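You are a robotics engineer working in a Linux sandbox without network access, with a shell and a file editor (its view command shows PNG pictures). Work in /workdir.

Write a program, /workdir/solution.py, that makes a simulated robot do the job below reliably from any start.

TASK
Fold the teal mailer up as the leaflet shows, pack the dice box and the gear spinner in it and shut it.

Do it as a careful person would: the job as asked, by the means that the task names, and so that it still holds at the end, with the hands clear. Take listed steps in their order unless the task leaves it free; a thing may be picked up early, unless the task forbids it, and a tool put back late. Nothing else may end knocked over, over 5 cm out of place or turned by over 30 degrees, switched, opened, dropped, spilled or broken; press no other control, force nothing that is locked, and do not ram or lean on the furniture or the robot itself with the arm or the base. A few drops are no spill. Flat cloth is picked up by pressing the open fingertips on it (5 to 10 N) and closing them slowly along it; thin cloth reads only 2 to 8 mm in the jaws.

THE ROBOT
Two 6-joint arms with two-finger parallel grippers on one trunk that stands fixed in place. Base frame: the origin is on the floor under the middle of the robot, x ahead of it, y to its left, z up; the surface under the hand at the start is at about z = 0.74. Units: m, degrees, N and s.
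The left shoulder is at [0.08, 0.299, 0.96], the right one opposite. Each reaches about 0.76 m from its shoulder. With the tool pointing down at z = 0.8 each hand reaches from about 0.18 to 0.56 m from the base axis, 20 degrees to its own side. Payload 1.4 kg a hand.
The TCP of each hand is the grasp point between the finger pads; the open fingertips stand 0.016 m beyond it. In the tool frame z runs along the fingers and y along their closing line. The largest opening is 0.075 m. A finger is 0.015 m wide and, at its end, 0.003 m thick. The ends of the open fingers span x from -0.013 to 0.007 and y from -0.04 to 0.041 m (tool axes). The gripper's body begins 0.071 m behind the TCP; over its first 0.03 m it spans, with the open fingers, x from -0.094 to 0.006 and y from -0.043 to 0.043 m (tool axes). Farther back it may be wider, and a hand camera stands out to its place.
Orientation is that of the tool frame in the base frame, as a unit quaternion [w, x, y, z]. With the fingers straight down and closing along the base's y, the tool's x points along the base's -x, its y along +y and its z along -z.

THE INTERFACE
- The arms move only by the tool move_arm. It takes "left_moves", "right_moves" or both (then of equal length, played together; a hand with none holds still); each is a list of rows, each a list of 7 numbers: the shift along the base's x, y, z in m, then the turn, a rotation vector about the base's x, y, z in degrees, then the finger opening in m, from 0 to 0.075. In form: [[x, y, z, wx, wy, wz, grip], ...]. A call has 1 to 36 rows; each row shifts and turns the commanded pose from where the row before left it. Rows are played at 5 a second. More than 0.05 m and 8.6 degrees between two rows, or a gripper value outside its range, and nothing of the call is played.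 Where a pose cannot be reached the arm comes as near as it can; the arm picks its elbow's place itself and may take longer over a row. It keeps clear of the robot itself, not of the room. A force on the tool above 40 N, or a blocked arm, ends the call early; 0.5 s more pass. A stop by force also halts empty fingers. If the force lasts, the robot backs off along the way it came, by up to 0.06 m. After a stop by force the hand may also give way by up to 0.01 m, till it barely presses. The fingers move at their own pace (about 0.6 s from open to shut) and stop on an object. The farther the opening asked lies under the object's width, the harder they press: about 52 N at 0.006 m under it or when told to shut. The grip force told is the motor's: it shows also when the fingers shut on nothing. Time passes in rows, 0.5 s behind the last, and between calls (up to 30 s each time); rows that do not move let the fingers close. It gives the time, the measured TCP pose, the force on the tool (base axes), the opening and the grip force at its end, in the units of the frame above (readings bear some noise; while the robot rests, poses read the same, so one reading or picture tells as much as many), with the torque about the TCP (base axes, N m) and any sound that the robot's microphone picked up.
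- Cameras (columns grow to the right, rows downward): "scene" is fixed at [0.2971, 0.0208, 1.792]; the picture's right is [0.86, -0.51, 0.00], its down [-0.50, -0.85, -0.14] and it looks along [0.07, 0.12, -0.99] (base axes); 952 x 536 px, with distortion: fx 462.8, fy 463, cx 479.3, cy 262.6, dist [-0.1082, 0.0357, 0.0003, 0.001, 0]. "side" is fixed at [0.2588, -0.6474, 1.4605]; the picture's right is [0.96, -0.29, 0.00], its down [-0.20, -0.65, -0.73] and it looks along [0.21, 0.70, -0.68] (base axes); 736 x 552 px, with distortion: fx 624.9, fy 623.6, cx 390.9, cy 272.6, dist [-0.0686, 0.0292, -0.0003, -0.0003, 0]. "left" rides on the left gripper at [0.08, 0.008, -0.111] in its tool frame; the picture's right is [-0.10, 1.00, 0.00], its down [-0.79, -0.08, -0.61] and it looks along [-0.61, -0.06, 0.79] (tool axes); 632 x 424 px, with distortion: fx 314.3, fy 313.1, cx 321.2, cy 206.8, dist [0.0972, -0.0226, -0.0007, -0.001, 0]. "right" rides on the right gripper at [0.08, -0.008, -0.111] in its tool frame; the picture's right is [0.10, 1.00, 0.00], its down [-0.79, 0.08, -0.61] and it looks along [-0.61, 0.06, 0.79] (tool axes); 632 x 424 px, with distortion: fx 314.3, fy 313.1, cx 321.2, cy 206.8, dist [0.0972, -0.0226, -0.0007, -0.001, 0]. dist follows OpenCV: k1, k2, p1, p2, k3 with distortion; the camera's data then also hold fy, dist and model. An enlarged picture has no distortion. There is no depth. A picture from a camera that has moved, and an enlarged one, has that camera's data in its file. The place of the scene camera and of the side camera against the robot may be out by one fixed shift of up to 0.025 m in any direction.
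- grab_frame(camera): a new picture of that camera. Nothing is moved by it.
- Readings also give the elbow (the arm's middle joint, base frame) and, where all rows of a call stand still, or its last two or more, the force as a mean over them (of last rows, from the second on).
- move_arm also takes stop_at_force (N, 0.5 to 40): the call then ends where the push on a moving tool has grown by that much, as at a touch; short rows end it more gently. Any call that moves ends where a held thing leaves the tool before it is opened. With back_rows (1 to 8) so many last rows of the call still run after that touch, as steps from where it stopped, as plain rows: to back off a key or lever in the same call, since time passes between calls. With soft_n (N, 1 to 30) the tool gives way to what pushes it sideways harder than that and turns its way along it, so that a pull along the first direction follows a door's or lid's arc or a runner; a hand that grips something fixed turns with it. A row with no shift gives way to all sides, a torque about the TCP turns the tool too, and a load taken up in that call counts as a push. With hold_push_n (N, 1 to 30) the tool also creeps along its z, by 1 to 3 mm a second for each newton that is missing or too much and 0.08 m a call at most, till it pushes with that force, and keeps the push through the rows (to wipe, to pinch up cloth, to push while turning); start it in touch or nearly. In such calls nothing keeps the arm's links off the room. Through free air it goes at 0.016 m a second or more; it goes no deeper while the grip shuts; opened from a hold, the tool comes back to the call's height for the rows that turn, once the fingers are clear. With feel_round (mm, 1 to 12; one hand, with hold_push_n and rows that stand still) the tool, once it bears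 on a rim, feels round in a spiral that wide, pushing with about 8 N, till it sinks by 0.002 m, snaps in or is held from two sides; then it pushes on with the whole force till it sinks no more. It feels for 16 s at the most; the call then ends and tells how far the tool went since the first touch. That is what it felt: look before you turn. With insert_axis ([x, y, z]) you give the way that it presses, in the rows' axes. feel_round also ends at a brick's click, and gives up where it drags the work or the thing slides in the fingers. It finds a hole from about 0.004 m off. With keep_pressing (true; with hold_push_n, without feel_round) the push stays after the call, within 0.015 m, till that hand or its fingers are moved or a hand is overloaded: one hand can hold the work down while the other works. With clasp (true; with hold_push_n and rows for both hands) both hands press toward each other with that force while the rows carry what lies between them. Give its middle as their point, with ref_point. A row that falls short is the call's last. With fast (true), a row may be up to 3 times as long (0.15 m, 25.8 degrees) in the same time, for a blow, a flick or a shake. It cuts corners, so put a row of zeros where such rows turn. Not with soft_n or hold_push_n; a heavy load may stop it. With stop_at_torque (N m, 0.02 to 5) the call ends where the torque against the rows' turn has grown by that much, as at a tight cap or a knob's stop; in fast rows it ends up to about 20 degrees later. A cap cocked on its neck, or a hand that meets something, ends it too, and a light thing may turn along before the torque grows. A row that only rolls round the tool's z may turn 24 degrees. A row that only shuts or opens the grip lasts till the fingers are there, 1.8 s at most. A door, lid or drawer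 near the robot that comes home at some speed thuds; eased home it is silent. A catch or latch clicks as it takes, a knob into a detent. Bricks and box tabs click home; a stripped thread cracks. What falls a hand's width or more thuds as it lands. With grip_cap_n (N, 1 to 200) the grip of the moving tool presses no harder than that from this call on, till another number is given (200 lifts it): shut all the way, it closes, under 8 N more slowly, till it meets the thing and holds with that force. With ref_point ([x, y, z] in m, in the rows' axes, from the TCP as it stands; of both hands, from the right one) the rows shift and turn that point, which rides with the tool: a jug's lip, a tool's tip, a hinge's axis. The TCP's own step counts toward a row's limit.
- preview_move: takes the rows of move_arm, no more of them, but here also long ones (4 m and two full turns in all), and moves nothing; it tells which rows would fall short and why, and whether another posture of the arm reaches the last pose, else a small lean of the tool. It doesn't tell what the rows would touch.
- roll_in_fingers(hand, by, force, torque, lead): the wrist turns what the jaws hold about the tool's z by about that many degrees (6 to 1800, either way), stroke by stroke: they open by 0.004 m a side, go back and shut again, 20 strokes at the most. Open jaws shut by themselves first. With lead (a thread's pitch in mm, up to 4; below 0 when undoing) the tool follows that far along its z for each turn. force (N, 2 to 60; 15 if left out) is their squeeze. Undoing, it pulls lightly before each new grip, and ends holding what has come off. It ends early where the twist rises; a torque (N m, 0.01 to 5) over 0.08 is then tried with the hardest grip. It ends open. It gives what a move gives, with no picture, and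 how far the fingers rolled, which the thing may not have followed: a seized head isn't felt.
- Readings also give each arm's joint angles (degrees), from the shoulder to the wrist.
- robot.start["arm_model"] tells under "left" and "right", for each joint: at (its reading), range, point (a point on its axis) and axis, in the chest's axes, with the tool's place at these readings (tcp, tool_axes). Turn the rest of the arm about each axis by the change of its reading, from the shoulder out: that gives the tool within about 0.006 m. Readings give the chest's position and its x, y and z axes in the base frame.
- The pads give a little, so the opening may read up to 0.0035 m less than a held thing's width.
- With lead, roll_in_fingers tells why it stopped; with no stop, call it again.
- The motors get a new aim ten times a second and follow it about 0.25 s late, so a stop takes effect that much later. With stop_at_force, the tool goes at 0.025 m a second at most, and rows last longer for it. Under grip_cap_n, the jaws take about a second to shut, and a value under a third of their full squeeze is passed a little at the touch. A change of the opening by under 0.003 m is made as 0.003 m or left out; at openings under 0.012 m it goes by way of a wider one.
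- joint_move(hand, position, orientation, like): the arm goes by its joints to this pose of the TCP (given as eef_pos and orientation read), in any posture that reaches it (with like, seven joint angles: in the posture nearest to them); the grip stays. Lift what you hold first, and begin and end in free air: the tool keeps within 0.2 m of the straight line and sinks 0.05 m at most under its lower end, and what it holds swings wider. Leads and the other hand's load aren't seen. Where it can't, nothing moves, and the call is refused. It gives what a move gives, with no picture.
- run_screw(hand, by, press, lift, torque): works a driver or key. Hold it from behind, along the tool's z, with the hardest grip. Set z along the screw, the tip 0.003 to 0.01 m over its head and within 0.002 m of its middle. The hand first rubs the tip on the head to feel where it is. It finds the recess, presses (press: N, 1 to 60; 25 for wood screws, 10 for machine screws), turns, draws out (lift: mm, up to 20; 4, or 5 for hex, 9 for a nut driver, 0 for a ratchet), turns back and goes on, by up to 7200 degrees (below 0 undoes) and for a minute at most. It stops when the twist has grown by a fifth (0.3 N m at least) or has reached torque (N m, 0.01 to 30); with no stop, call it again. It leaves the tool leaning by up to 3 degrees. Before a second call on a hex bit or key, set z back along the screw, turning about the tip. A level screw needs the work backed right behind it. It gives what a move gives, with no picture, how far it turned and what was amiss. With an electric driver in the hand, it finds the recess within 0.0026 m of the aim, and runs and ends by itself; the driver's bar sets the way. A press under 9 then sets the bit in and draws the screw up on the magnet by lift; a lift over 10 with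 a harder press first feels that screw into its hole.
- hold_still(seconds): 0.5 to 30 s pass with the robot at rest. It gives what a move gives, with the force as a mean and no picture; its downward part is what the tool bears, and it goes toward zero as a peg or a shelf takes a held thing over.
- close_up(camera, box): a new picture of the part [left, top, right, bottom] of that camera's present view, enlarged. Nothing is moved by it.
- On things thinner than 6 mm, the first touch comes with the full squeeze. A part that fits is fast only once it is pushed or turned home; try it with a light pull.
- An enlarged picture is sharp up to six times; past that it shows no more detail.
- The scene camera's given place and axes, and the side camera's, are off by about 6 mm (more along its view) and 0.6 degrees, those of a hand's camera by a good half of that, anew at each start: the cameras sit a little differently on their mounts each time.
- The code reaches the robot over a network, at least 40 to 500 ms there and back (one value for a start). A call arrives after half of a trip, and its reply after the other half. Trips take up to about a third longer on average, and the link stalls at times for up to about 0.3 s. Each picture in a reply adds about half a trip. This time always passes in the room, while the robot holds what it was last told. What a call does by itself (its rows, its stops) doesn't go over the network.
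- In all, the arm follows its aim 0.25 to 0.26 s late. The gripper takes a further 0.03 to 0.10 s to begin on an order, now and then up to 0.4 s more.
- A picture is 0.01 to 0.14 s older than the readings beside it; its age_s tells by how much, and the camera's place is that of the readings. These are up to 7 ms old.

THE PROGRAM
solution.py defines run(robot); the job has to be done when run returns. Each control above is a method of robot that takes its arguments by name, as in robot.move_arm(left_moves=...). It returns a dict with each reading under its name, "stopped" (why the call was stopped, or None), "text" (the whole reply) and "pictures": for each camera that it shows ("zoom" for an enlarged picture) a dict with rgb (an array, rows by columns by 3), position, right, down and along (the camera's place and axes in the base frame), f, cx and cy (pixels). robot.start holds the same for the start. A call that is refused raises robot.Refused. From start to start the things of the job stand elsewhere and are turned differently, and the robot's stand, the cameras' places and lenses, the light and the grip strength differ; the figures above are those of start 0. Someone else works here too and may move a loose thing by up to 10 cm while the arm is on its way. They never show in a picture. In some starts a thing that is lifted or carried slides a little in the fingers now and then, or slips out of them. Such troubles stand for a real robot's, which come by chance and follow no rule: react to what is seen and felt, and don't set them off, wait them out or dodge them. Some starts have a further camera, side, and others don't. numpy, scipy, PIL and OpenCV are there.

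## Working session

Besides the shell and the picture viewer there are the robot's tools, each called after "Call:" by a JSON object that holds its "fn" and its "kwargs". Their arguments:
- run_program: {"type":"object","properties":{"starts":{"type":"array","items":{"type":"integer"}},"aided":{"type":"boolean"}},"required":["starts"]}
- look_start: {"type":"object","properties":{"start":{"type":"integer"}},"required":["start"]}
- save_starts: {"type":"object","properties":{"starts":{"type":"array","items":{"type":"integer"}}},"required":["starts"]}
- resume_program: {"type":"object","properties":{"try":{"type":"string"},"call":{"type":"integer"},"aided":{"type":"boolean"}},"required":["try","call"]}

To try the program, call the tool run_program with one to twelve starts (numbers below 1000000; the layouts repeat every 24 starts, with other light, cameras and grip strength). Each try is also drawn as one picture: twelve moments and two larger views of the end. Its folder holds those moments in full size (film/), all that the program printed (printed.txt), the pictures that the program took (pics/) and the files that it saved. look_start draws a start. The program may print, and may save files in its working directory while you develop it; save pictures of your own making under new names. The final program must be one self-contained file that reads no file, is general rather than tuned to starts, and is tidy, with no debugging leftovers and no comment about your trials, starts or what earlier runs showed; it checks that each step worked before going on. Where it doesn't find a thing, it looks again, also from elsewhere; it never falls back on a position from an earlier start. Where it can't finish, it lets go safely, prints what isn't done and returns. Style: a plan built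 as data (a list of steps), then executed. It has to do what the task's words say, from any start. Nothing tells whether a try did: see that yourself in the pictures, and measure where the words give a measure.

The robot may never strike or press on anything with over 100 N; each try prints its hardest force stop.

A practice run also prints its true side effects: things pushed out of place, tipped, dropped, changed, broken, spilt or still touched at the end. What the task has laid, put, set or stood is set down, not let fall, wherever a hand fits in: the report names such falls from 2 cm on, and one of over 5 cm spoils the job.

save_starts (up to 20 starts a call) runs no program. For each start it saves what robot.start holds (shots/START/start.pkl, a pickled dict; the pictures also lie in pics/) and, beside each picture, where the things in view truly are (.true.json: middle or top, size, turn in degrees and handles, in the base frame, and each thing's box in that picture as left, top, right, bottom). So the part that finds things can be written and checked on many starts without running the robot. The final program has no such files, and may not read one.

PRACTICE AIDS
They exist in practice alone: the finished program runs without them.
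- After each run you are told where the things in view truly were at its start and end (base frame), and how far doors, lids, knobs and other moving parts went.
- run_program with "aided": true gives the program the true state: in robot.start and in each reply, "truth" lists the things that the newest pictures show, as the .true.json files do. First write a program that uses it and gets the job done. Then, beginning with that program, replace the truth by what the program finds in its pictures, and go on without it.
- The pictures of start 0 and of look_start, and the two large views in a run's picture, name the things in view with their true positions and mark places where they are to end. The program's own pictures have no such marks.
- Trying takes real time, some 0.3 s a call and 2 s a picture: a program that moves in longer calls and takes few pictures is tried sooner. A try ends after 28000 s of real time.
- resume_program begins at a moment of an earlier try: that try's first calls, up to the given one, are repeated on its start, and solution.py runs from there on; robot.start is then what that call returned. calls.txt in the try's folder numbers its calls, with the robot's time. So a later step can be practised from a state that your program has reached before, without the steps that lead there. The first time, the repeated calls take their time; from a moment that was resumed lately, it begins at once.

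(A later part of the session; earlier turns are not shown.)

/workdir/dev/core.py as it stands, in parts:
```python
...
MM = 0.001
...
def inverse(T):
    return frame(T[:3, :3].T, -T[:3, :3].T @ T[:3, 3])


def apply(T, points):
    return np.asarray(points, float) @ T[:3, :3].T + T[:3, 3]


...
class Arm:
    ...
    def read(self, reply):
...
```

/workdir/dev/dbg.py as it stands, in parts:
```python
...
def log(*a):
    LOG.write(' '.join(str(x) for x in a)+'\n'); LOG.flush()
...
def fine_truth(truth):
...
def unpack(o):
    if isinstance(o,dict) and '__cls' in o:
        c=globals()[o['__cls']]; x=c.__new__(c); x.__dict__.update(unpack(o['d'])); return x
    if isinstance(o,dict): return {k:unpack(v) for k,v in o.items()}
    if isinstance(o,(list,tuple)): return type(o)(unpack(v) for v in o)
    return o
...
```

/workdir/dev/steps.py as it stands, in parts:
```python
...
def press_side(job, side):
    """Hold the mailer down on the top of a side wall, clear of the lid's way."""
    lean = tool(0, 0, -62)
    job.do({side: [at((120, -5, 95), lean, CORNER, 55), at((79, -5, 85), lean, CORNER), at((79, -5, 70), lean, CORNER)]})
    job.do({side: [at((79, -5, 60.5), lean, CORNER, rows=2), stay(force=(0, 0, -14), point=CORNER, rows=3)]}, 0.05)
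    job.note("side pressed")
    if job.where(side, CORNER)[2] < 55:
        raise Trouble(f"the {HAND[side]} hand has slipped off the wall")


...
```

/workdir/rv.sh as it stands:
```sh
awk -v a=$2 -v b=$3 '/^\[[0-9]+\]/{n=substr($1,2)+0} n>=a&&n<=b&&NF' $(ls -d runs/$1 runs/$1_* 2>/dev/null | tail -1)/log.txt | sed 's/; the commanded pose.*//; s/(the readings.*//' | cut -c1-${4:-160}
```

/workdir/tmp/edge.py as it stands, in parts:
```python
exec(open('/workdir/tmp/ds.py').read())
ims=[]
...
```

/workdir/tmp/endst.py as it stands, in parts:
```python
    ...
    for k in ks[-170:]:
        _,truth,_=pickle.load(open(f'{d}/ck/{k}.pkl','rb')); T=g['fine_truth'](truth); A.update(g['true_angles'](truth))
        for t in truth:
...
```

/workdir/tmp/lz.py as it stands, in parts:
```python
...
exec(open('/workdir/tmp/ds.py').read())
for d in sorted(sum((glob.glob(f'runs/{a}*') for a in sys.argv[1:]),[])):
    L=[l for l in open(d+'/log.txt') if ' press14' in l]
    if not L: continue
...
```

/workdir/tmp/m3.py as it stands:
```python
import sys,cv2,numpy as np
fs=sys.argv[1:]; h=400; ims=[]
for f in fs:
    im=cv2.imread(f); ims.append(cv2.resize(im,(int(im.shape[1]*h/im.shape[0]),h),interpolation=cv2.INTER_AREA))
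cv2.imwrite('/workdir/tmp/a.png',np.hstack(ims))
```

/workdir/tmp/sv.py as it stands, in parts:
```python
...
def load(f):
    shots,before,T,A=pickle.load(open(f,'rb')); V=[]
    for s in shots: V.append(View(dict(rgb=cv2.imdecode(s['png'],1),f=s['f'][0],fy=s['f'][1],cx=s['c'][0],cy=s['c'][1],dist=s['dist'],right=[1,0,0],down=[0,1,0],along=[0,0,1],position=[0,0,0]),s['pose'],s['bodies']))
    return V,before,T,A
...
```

View /workdir/tmp/a.png

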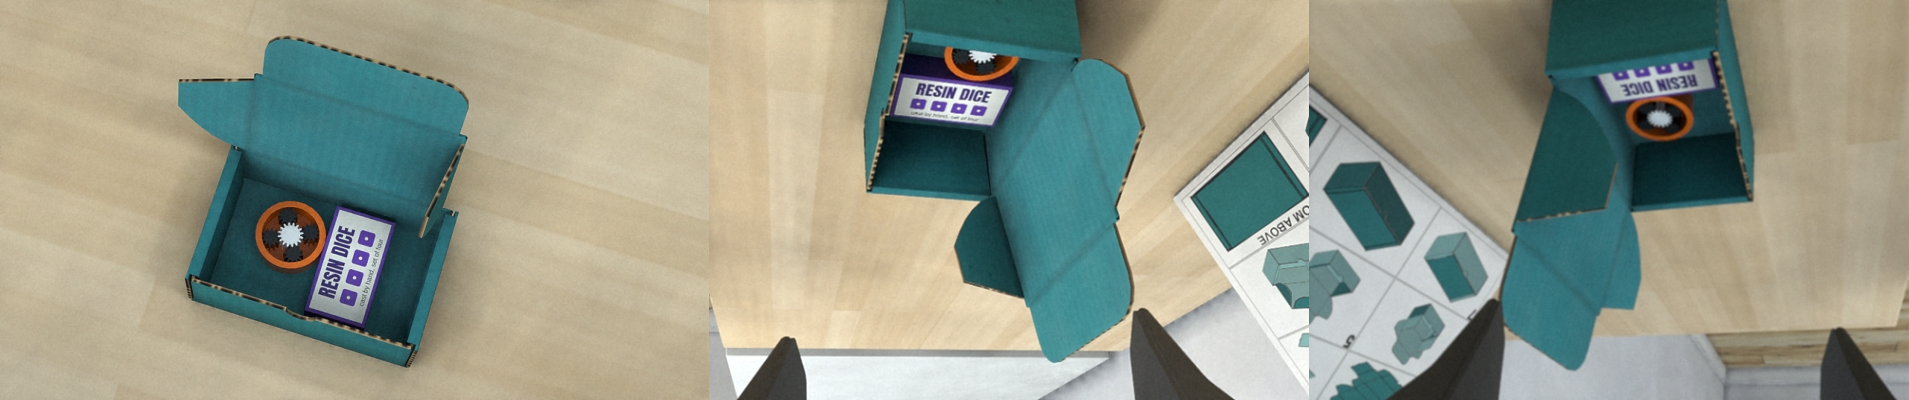

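```bash
cd /workdir && python3 tmp/m3.py runs/064_start13/pics/59{7,8,9}_zoom.png
```

```text
(no output)
```

View /workdir/tmp/a.png

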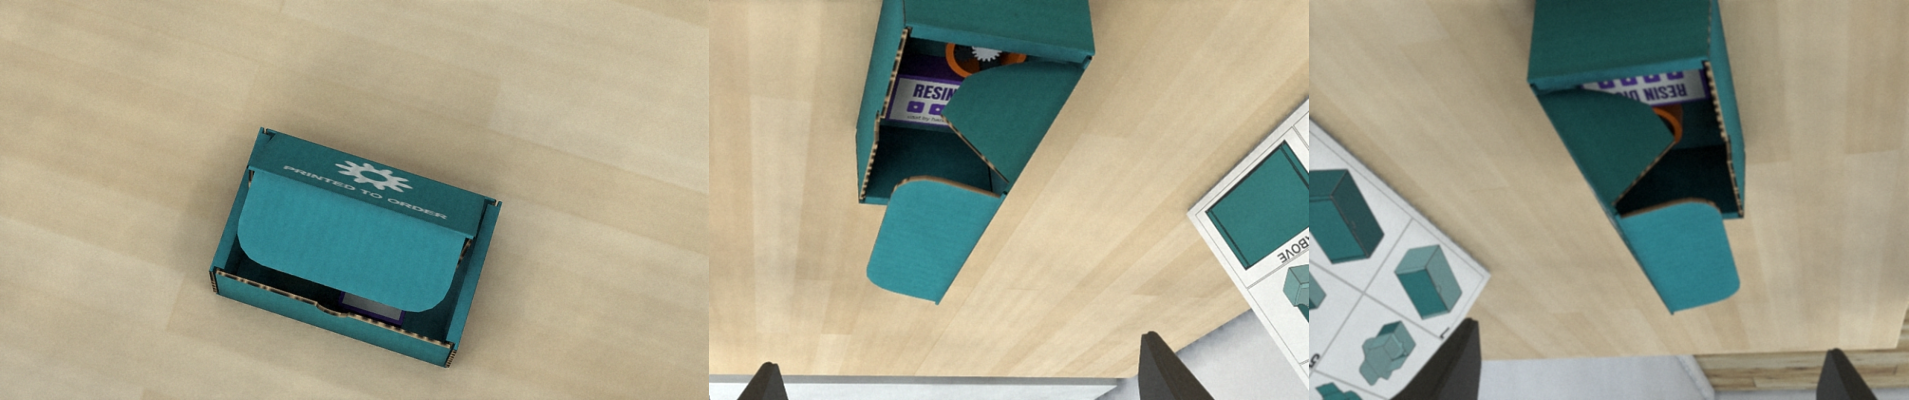

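```bash
cd /workdir && cat > tmp/hz.py <<'E'
import sys
exec(open('/workdir/tmp/ds.py').read())
for d in sorted(sum((glob.glob(f'runs/{a}*') for a in sys.argv[1:]),[])):
    L=[l for l in open(d+'/log.txt') if 'side pressed' in l or 'lid59' in l][:3]
    o=[]
    for l in L:
      n=int(l[1:l.index(']')])
      for k in ((n-1,n) if l is L[0] else (n,)):
        _,truth,st=pickle.load(open(f'{d}/ck/{k}.pkl','rb')); st=unpack(st); T=fine_truth(truth)
        if T is None: continue
        a=st['arms']['right']; b=inverse(st['D']@T)@a.pose
        o+=[' '.join(','.join(f'{v:.0f}' for v in apply(b,np.array([5,s*(a.width/MM/2+1),16])*MM)/MM) for s in(1,-1))]
    if o: print(d[5:],' | '.join(o))
E
python3 tmp/hz.py 064 062 063 059
```

```text
059_start1 80,-32,76 80,25,77 | 109,-66,17 113,-10,10 | 108,-77,17 112,-21,9
059_start2 83,-32,75 83,25,75 | 110,-65,17 114,-9,9 | 109,-75,17 113,-19,9
059_start3 81,-35,75 82,22,76 | 86,-36,59 87,21,59 | 86,-36,59 86,20,59
059_start4 80,-30,73 80,26,74 | 82,-31,62 82,26,62 | 81,-31,62 82,26,62
059_start5 79,-32,76 79,25,76 | 83,-35,61 83,22,60 | 83,-35,60 83,21,60
059_start6 83,-31,76 83,25,77 | 112,-69,17 116,-13,8 | 109,-78,15 113,-22,6
062_start10 84,-32,73 84,24,73 | 112,-72,16 116,-16,6 | 113,-82,15 117,-27,5
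062_start11 84,-34,73 85,23,73 | 109,-59,18 113,-3,11 | 106,-74,17 110,-18,9
062_start12 80,-32,75 81,25,75 | 84,-32,61 85,24,61 | 85,-32,60 86,24,60
062_start7 83,-35,73 84,22,74 | 110,-65,18 114,-9,10 | 108,-73,18 112,-17,10
062_start8 79,-34,70 79,22,69 | 82,-35,59 81,21,59 | 81,-35,59 81,21,59
062_start9 79,-34,72 80,23,72 | 86,-34,56 86,23,56 | 85,-34,56 86,22,56
063_start11 81,-33,71 81,24,71 | 83,-31,57 83,26,57 | 222,-141,293 254,-71,294 | 80,-33,60 81,24,59
064_start13 78,-34,75 79,23,75 | 81,-33,62 81,24,62 | 81,-32,62 81,24,63 | 80,-33,61 80,24,61
064_start16 81,-35,71 81,21,71 | 108,-72,15 110,-16,6 | 107,-69,16 110,-13,8 | 108,-73,16 110,-17,7
064_start18 80,-32,74 80,25,74 | 82,-34,61 82,23,60 | 81,-34,61 82,22,60 | 80,-35,60 80,21,60
```

```bash
cd /workdir && for r in 059_start1 059_start2 059_start6 062_start10 062_start7 059_start4; do echo $r; grep -E ' (lid[-0-9]+|press[0-9]|closed):' runs/$r/log.txt | sed -E 's/^\[[0-9]+\] [0-9]+s //; s/ [lr][wti]=[-0-9]+//g; s/ R\([^)]*\) F\([^)]*\) w[0-9]+//; s/ L\([^)]*\)//; s/ w[0-9]+//; s/ \| / /' | head -14 | tr '\n' ';'; echo; done
```

```text
059_start1
lid-7: tuck=74 lid=-9 back=91 d1,0,0 F(1,4,2);lid6: tuck=83 lid=6 d1,0,0 F(1,4,2);lid18: tuck=90 lid=21 d1,0,0 F(1,2,3);lid30: tuck=101 lid=27 d1,0,0 F(0,2,4);lid42: tuck=113 lid=32 d1,0,0 F(-1,-1,5);lid50: tuck=116 lid=48 d2,7,1 F(2,2,2);lid59: tuck=114 lid=58 d2,10,0 F(1,2,1);lid67: tuck=105 lid=67 d1,15,0 F(0,1,2);lid73: tuck=104 lid=70 d1,15,0 F(0,1,2);press3: tuck=97 lid=82 d-1,5,2 F(0,0,1);press5: tuck=88 lid=92 d-4,0,1 F(-1,0,6);press8:  d-4,0,1 F(-5,-4,16);closed:  d-4,1,1;
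059_start2
lid-3: tuck=69 lid=-4 back=90 d0,-1,0 F(1,4,2);lid6: tuck=79 lid=7 d0,-1,0 F(1,3,2);lid18: tuck=88 lid=20 d0,-1,0 F(1,2,4);lid30: tuck=98 lid=26 d0,-1,0 F(-1,1,5);lid42: tuck=110 lid=33 d0,0,0 F(0,0,3);lid50: tuck=116 lid=46 d1,6,1 F(0,0,3);lid59: lid=56 d1,9,0 F(2,2,1);lid67: tuck=105 lid=68 d-3,14,0 F(1,-1,1);lid73: tuck=102 lid=74 d-3,13,0 F(0,1,3);press3: tuck=95 lid=84 d-3,7,0 F(-1,-2,3);press5: tuck=88 lid=92 d-6,3,0 F(-2,-2,8);press8:  d-6,4,0;closed:  d-5,5,0;
059_start6
lid-8: tuck=73 lid=-10 d0,0,0 F(0,1,0);lid6: tuck=83 lid=4 back=91 d0,0,0 F(2,4,1);lid18: tuck=90 lid=17 d0,0,0 F(2,3,2);lid30: tuck=98 lid=26 d0,0,0 F(1,1,3);lid42: tuck=113 lid=31 d0,0,0 F(0,1,4);lid50: tuck=116 lid=42 d1,4,0 F(1,1,4);lid59: lid=45 d3,6,1 F(-1,-1,2);lid67: tuck=108 lid=64 d-1,12,1 F(0,0,3);lid73: tuck=103 lid=72 d-2,13,0 F(2,1,4);press3: tuck=95 lid=84 d-4,5,3 F(0,0,2);press5: tuck=88 lid=92 d-4,5,3 F(-2,-1,5);press8:  d-4,5,3;closed:  d-3,6,3;
062_start10
lid-7: tuck=77 lid=-7 back=91 d-1,0,0 F(1,4,1);lid6: tuck=85 lid=8 d-1,0,0 F(0,0,2);lid18: tuck=91 lid=21 d-1,0,0 F(1,1,2);lid30: tuck=96 lid=28 d-1,0,0 F(1,1,4);lid42: tuck=106 lid=39 d-1,1,0 F(0,0,4);lid50: tuck=109 lid=51 d-1,5,0 F(1,0,3);lid59: tuck=106 lid=61 d-2,9,0 F(2,2,2);lid67: tuck=105 lid=68 d-3,12,0 F(0,-1,2);lid73: tuck=103 lid=72 d-3,12,0 F(0,1,3);press3: tuck=95 lid=84 d-5,4,2 F(0,0,2);press5: tuck=88 lid=92 d-6,3,2 F(-3,-2,9);press8:  d-5,3,2;closed:  d-4,4,2;
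062_start7
lid-8: tuck=76 lid=-9 back=90 d0,0,0 F(1,3,1);lid6: tuck=84 lid=6 d0,0,0 F(3,3,2);lid18: tuck=91 lid=20 d0,0,0 F(1,3,3);lid30: tuck=96 lid=28 d0,0,0 F(0,0,3);lid42: tuck=106 lid=35 d0,0,0 F(0,0,5);lid50: tuck=114 lid=47 d1,5,1 F(1,1,3);lid59: tuck=112 lid=57 d1,8,1 F(1,0,2);lid67: tuck=108 lid=65 d-2,11,0 F(0,0,2);lid73: tuck=104 lid=68 d-2,10,0 F(0,2,3);press3: tuck=99 lid=79 d-2,-2,-5 F(-1,-2,2);press5: tuck=88 lid=92 d-6,-7,-6 F(-1,0,6);press8:  d-5,-7,-6;closed:  d-5,-6,-6;
059_start4
lid-8: tuck=74 lid=-9 back=91 d0,-1,0 F(2,4,2);lid6: tuck=84 lid=6 d0,-1,0 F(0,1,2);lid18: tuck=91 lid=20 d0,-1,0 F(1,1,4);lid30: tuck=97 lid=27 d0,-1,0 F(1,1,4);lid42: tuck=108 lid=35 d0,-1,0 F(1,0,4);lid50: tuck=114 lid=48 d0,-1,0 F(1,-1,4);lid59: lid=58 d0,-1,0 F(1,-1,4);lid67: tuck=112 lid=69 d0,-1,0 F(1,-2,5);lid73: tuck=104 lid=76 d0,-1,0 F(1,1,2);press3: tuck=97 lid=82 d0,-1,0 F(0,-1,2);press5: tuck=88 lid=92 d0,-1,0 F(-1,-2,6);press8:  d0,-1,0 F(-5,-3,16);closed:  d0,-1,0;
```

```bash
cd /workdir && for r in runs/059_start* runs/062_start* runs/064_start*; do echo -n "${r#runs/} "; awk '/== fold the front wall up/{f=1;n=0} f&&/table at|under|over:|SEE/{print; if(/SEE/)f=0}' $r/log.txt | sed -E 's/^\[[0-9]+\] [0-9]+s //; s/ [LR]\([^)]*\) F\([^)]*\) w[0-9]+//g; s/ (lf|rf|lb|rb)e=[-0-9()+]+//g; s/ \| / /; s/under \[[^]]*\]//' | tr '\n' ';' | cut -c1-200; echo; done; sh rv.sh 064_start15 150 185 330 | sed -n '/front wall up/,$p' | tail -12
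```

```text
059_start1 table at -0.6: back=70 front=9 lid=-10 d1,0,0;: front=10 d1,0,0;over: front=140 d3,5,3;SEE 450,-1,-89 front=83;

059_start2 table at 2.1: back=67 front=7 lid=-8 d-1,1,0;: front=9 d-1,1,0;over: front=144 d-1,1,0;SEE 449,-4,-87 front=86;

059_start3 table at 2.4: back=67 front=10 lid=-9 d-1,0,0;: front=11 d-1,0,0;over: front=139 d2,7,4;SEE 453,5,-87 front=82;

059_start4 table at 3.4: back=67 front=8 lid=-11 d0,1,0;: front=10 d0,1,0;over: front=143 d1,3,1;SEE 466,4,-89 front=85;

059_start5 table at 2.3: front=10 back=71 lid=-9 d-1,-1,0;:  d-1,-1,0;over: front=144 d-1,1,1;SEE 452,-7,-87 front=86;

059_start6 table at 2.1: back=68 front=10 lo=0 lid=-8 d1,0,0;:  d1,0,0;over: front=138 d4,9,5;SEE 454,0,-85 front=82;

062_start10 table at 4.8: back=72 front=7 lid=-6 d-1,1,0;: front=10 d-1,1,0;over: front=139 back=70 d2,9,5;SEE 452,-6,-84 front=79;

062_start11 table at 2.6: back=74 front=9 d0,-1,0;: front=11 d0,-1,0;over: front=136 back=72 lo=0 lid=-8 d4,10,6;SEE 444,2,-89 ERR(2.4,0.3,-0.1) front=80;

062_start12 table at -3.9: back=74 front=8 lid=-7 d0,0,0;: front=10 d0,0,0;over: front=140 back=72 d1,4,3;SEE 445,2,-90 front=83;

062_start7 table at 0.5: back=73 front=8 lid=-7 d0,0,0;: front=10 d0,0,0;over: front=140 d2,6,3;SEE 445,-11,-84 front=83;

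062_start8 table at 0.6: back=76 front=9 d2,-1,0;: front=11 d2,-1,0;over: front=144 d2,1,1;SEE 442,4,-91 front=86;

062_start9 table at -1.7: back=75 front=8 lid=-9 d1,0,0;: front=9 d1,0,0;over: front=143 d1,0,1;SEE 438,1,-92 front=85;

064_start13 table at 3.5: back=74 front=9 lid=-7 d0,1,0;: front=11 d0,1,0;over: front=138 back=72 lo=0 d2,9,5;SEE 452,-0,-89 front=81;

064_start14 
064_start15 table at 0.8: back=69 front=9 lid=0 d2,0,0;: front=12 d2,0,0;over: front=134 back=67 lo=0 d4,11,6;SEE 441,-1,-87 front=80 back=67;

064_start16 table at 3.1: back=75 front=8 lid=-8 d1,-1,0;: front=11 d1,-1,0;over: front=141 back=74 ro=0 d4,6,4;SEE 444,-8,-84 front=84;

064_start17 table at -7.1: back=72 front=5 lid=-8 d1,-1,0;: front=7 d1,-1,0;over: front=123 back=71 d2,19,11;SEE 458,1,-81 front=72;

064_start18 table at 2.0: back=71 front=7 lid=-3 d0,0,0;: front=9 d0,0,0;over: front=139 back=69 d3,5,3;SEE 440,-11,-84 front=83;

[180] == tip the front wall up
```

```bash
cd /workdir && for r in 064_start15 064_start17 059_start2 062_start11; do echo $r; grep -A6 '== fold the front wall up' runs/$r/log.txt | grep -A1 under | cut -c1-260; grep -A14 '== fold the front wall up' runs/$r/log.txt | grep 'over:' | cut -c1-200; done; sh rv.sh 064_start15 255 345 200
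```

```text
064_start15
[195] 287s under [  29.4 -108.     0.3]: front=12 | d2,0,0 R(26,-99,9) F(0,-2,1) w26
19>12 f2.0 r52; 30>26 f3.0 r50; 44>40 f3.6 r49; 58>56 f4.2 r47; 74>71 f4.5 r46; 89>91 f5.0 r48; 109>111 f4.6 r50; 129>130 f4.3 r49; 146>143 f4.2 r51; 
[205] 307s over: front=134 back=67 lo=0 lfe=-1 | d4,11,6 R(26,-4,42) F(1,-3,4) w26 L(14,31,3) F(1,1,12) w0
064_start17
[231] 327s under [  23.3 -115.4   -7.2]: front=7 | d1,-1,0 R(19,-106,1) F(3,-10,9) w27
12>-2 f2.0 r64; 16>2 f4.1 r64; 20>29 f6.2 r50; 47>51 f4.9 r50; 69>68 f4.2 r47; 86>86 f4.4 r48; 104>102 f4.4 r47; 120>121 f4.6 r41; 139>135 f4.5 r46; 146>143 f5.1 r50; 
[242] 347s over: front=123 back=71 | d2,19,11 R(21,-5,42) F(0,-4,4) w27 L(13,32,6) F(1,1,12) w0
059_start2
[217] 351s under [  27.  -108.8    2.5]: front=9 | d-1,1,0 R(23,-100,11) F(2,-2,2) w26
21>13 f2.0 r52; 31>23 f3.2 r51; 41>38 f4.3 r49; 56>59 f4.8 r48; 77>77 f4.4 r47; 95>93 f4.4 r48; 111>110 f4.7 r49; 128>128 f4.8 r47; 146>139 f4.9 r47; 146>140 f5.8 r46; 146>141 f6.7 r47; 146>141 f7.0 r47; 
[230] 375s over: front=144 rfe=-22 lfe=-22 | d-1,1,0 R(27,-8,42) F(2,-8,6) w26
062_start11
[195] 266s under [  23.7 -108.7    3.6]: front=11 | d0,-1,0 R(20,-100,12) F(0,-2,1) w26
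22>19 f2.0 r53; 37>31 f2.4 r52; 49>49 f3.4 r51; 67>61 f3.3 r48; 79>77 f4.2 r47; 95>94 f4.6 r49; 112>112 f4.6 r51; 130>130 f4.7 r49; 146>143 f4.7 r50; 
[205] 286s over: front=136 back=72 rfe=-3 lo=0 lfe=-3 lid=-8 | d4,10,6 R(26,-4,42) F(1,-4,5) w26 L(10,30,6) F(-1,0,15) w0
[261] 408s round: rbe=158 back=55 | d1,0,0 R(44,50,24) F(0,-2,2) w0
[262] 412s eased: rbe=89 | d1,0,0 R(176,9,87) F(0,3,-1) w0
[263] 416s behind:  | d1,0,0 R(119,-76,14) F(1,-1,2) w0
-0>14 f2.0 r40; 38>30 f1.0 r38; 54>62 f2.2 r44; 86>84 f1.0 r41; 108>108 f1.2 r41; 132>132 f1.2 r39; 156>158 f1.2 r38; 164>162 f1.0 r40; 
[272] 428s round: rfe=162 front=69 | d1,0,0 R(43,-45,22) F(1,1,1) w0
[273] 430s eased: rfe=92 | d1,0,0 R(176,-13,87) F(0,0,0) w0
[275] 436s ears:  | d1,0,0
[279] 438s SEE 425,2,-90 rfe=92 rbe=89
[279] == tip the right wall up
[288] 460s SEE 425,-1,-90 ri=7
[288] == tip the right wall up
[297] 483s SEE 424,-5,-89 ri=13(-3)
[297] == fold the right wall up and roll it in
[302] 497s table at -2.4: ri=13 | d1,-2,0 R(194,-23,23) F(1,0,4) w75 L(26,0,4) F(0,2,11) w0
[303] 498s under [201.2 -23.3  -1.5]:  | d1,-2,0 R(172,-23,25) F(0,2,0) w75
[304] 501s up: ri=16 rt=2 ro=52 | d0,-1,1 R(96,1,77) F(6,-3,4) w75
65>70 f2.0 r65; 84>89 f1.3 r65; 103>101 f1.0 r65; 104>102 f1.3 r66; 
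[309] 508s stop: front=66 back=56 ro=102 rfe=127 rbe=113 | d0,-1,1 R(42,0,93) F(2,-2,3) w75
[310] 511s rest: rfe=92 rbe=89 ro=55 | d0,-1,1 R(147,-13,139) F(-1,-2,-1) w75
65>59 f2.0 r45; 77>80 f2.9 r47; 98>102 f2.5 r51; 
[315] 519s front shut: lfe=91 front=80 | d-3,6,7 R(71,-84,101) F(0,-1,1) w0 L(29,3,3) F(-1,1,14) w0
[319] 531s back held: lbe=88 back=84 lid=-1 rt=1 | d2,-1,2[(1, 0)] L(81,23,37) F(1,1,10) w2
[321] 536s again: rt=8 ri=25 ro=90 | d3,0,3[(1, 0)] R(95,-13,76) F(1,-1,1) w75
[322] 537s bent: rt=31 ri=41 rbe=93 | d3,0,3 R(76,-14,55) F(2,-1,3) w75
[323] 538s rolled175: rt=50 ri=42 rbe=94 | d3,0,3 R(65,-14,50) F(1,1,0) w59
[324] 540s rolled193: rt=62 ri=43 | d3,0,3 R(64,-13,46) F(0,-2,3) w55
[325] 541s rolled213: ri=64 rt=63 rbe=90 | d3,0,3 R(67,-12,36) F(2,-1,3) w47
[326] 542s rolled230: rfe=89 ri=67 ro=88 rt=76 | d3,0,2 R(72,-11,30) F(1,-2,2) w38
[327] 543s rolled245: ri=79 | d3,0,2 R(73,-12,26) F(0,-1,2) w28
[328] 544s rolled260: ri=94 ro=89 lbe=87 rt=75 | d3,1,3 R(80,-10,22) F(-3,0,2) w17
[329] 547s shut: ri=112 ro=90 rt=68 back=86 | d6,-2,2[(2, 1)] R(85,-13,24) F(3,-3,3) w8
[330] 551s slid: front=81 back=85 | d6,-2,2 R(85,-17,6) F(0,-1,7) w9 [[448.0, -27.0], [-466.0, 14.0]]
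[331] 554s side: lbe=88 front=80 lid=-2 rt=40 | d5,-3,2[(1, 0)]
[336] 560s SEE 422,-9,-88 front=80 back=85(-14) lfe=91 lbe=88 rfe=88 ro=57 rt=40(+10) ri=65(-7)
[336] == fold the right wall up and roll it in
64>77 f2.0 r46; 95>87 f1.0 r46; 100>89 f2.2 r47; 100>95 f3.9 r46; 100>99 f4.0 r48; 
[345] 595s front shut: lfe=90 front=83 back=70 ri=65 | d0,5,3 R(69,-85,100) F(-2,2,-1) w0 L(28,2,3) F(-1,0,13) w0
```

```bash
cd /workdir && cat runs/064_start14/log.txt | cut -c1-250; tail -8 runs/064_start14/calls.txt | cut -c1-150; cat dev/off.py | head -70; cat tmp/d3.py
```

```text
[0] == find the flat mailer
[41] == TROUBLE the right hand cannot reach [0.359 0.073 0.892]
CRASH Trouble('the left hand cannot reach [0.28  0.47  1.045]') [('run', 1841), ('go', 1824), ('carry_out', 1722), ('let_go', 1705), ('move', 458), ('rows', 373)]
35 29.6 s move_arm
36 29.7 s grab_frame
37 33.1 s move_arm
38 33.2 s preview_move
39 36.4 s move_arm
40 36.5 s grab_frame
41 36.8 s preview_move
42 39.4 s move_arm
# offline harness: exec this, then use start()/ck()
__name__='offline'
import sys,time
for f in('core','model','sim','see','job','steps','items','plan'): exec(compile(open(f'/workdir/dev/{f}.py').read(),f,'exec'))
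np.set_printoptions(precision=3,suppress=True,linewidth=200)
Arm.ERROR_MEAN=Arm.ERROR_MEAN*0
def short(n): return ''.join(w[0] for w in n.split()) if ' ' in n else n
def show(a): return ' '.join(f'{short(k)}={v:.0f}' for k,v in a.items() if abs(v)>1.5)
class Off(Job):
    err=np.zeros(3); quiet=False; marks=None
    def see(s,*a,**k):
        T=s.robot.pose; yaw=np.degrees(np.arctan2(T[1,0],T[0,0])); e=s.err*np.random.randn(3)
        s.pose=frame(turn([0,0,yaw+e[2]]),[*(T[:2,3]+e[:2]*MM),TABLE]); s.angles=s.robot.angles
    def note(s,tag):
        r=s.robot; D=inverse(s.pose)@r.pose; s.marks=(s.marks or {})|{tag:len(r.frames)}
        if not s.quiet: print(f'[{len(r.frames)}] {tag}: {show(r.angles)} | d{(D[:3,3]/MM).round(0)} {turn_of(D[:3,:3]).round(0)} R{s.where(1).round(0)} L{s.where(-1).round(0)}\n      ',r.contacts().replace('right ','r').replace('left ','l'))
    def trace(s,p,goal,angle):
        v=s.where(p.side,p.point)-p.hinge
        if not s.quiet: print(f'{goal:.0f}>{angle:.0f} f{p.force:.1f} r{np.linalg.norm(np.cross(v,p.axis)):.0f}',end='; ')
    def rows(s,arm,poses,grips,loads):
        r=Job.rows(s,arm,poses,grips,loads); m=np.degrees(np.minimum(arm.goal-arm.limits[:,0],arm.limits[:,1]-arm.goal))
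        if m.min()<6 and not s.quiet: print('   near limit',arm.side,np.degrees(arm.goal).round(0))
        return r
def _rows_to(s,arm,q,grip):
    r=Job.rows_to(s,arm,q,grip); P=apply(arm.aim,np.array([[85,0,-118],[0,0,16],[-94,43,-80],[-94,-43,-80],[0,60,-70],[0,-60,-70]])*MM)
    c=(np.linalg.norm(np.maximum(P[:,[0,2]]-[.165,.86],0),axis=1)-[.027,0,0,0,0,0]).min(); s.body=min(getattr(s,'body',9),c); return r
Off.rows_to=_rows_to
_note=Off.note
def _n(s,tag):
    if getattr(s,'body',9)<.025 and not s.quiet: print('   BODY margin',round(s.body*1000))
    s.body=9; _note(s,tag)
Off.note=_n
def place(x,y,yaw): return frame(turn([0,0,yaw]),[x,y,TABLE])
def start(**k):
    j=Off(Sim(**k)); j.see(); j.do({1:[REST],-1:[REST]},.3); j.robot.frames=[]; j.robot.touch={}; return j
def film(j,a=0,b=None,**k):
    g=lambda x:(j.marks or {}).get(x,0) if isinstance(x,str) else x
    j.robot.strip('/workdir/tmp/a.png',max(0,g(a)-1),g(b),**k)
class Dry(Job):
    "kinematics only: margins of the aims to joint limits and body"
    def __init__(s,pose,angles={}):
        st=pickle.load(open('/workdir/shots/22/start.pkl','rb')); s.arms={h:Arm(st,h) for h in SIDES}; s.pose=place(*pose); s.angles={c:angles.get(c,0) for c in CREASES}; s.m={}; s.tag='0'; s.held={}
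        for h,sg in(('left',1),('right',-1)): a=s.arms[h]; a.aim=frame(np.diag([-1.,1,-1]),[.3,sg*.33,.95]); a.q=a.goal=a.solve(a.aim,a.q0,200)[0]
        P=s.pose; s.pose=place(.42,0,-90); s.do({1:[REST],-1:[REST]}); s.m={}; s.pose=P
    def rows_to(s,arm,q,grip):
        r=_rows_to(s,arm,q,grip); m=np.degrees(np.minimum(q-arm.limits[:,0],arm.limits[:,1]-q)); k=arm.side[0]
        for key,v in[(k+str(j+1),m[j]) for j in range(6)]+[('body',s.body*1000)]:
            if v<s.m.get(key,(999,))[0]: s.m[key]=(v,s.tag)
        s.body=9; return r
    def play(s,rows,**k):
        for h in rows: a=s.arms[h]; a.q=a.goal.copy(); a.width=max(a.grip,.0027) if a.grip!=.045 else .064; a.reading=a.chain(a.q)[0]
        return True
    def call(s,*a,**k): pass
    def see(s,*a,**k): pass
    def lag(s,*a): return 0
    def trace(s,*a): pass
    def note(s,tag): s.tag=tag
def dry(f,pose,angles={},lim=15):
    j=Dry(pose,angles)
    try: f(j); e=''
    except Trouble as x: e=f'OUT after {j.tag}: {x}'
    print(pose,' '.join(f'{k}:{v:.0f}>{t}' for k,(v,t) in j.m.items() if v<(30 if k in('body','apart') else lim)),e)
_G={}
def apart(qL,wL,qR,wR):
    "least distance (mm) between the two arms' hulls"
    if not _G:
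        s=Sim(); _G.update(s=s,L=[s.m.geom(n).id for n in s.meshes if n[:2]=='L.'],R=[s.m.geom(n).id for n in s.meshes if n[:2]=='R.'])
    s=_G['s']; d=s.d
    for h,q,w in(('left',qL,wL),('right',qR,wR)): d.qpos[s.qa[h]]=q; d.qpos[s.fa[h]]=w/2
    mujoco.mj_kinematics(s.m,d); best=(99,'')
exec(open('/workdir/dev/off.py').read())
Dry.anchor=lambda s:None
def clamp(job,side,way,t=0): job.do({side:[way,stay(0)]})
def go(f,side,pose,angles={}):
    print(f.__name__,end=' '); dry(lambda j:(j.__dict__.update(pressed=set()),j.stand_back(),j.m.clear(),f(j,side),j.stand_back()),pose,angles,8)
for P in ((.409,0,-90),(.432,.02,-86),(.409,-.02,-94)):
    go(shut_front,1,P,{'front':68,'back':72}); go(press_lid,-1,P,{**BOX,'lid':91}); go(shut,-1,P,{**BOX,'tuck':62})
```

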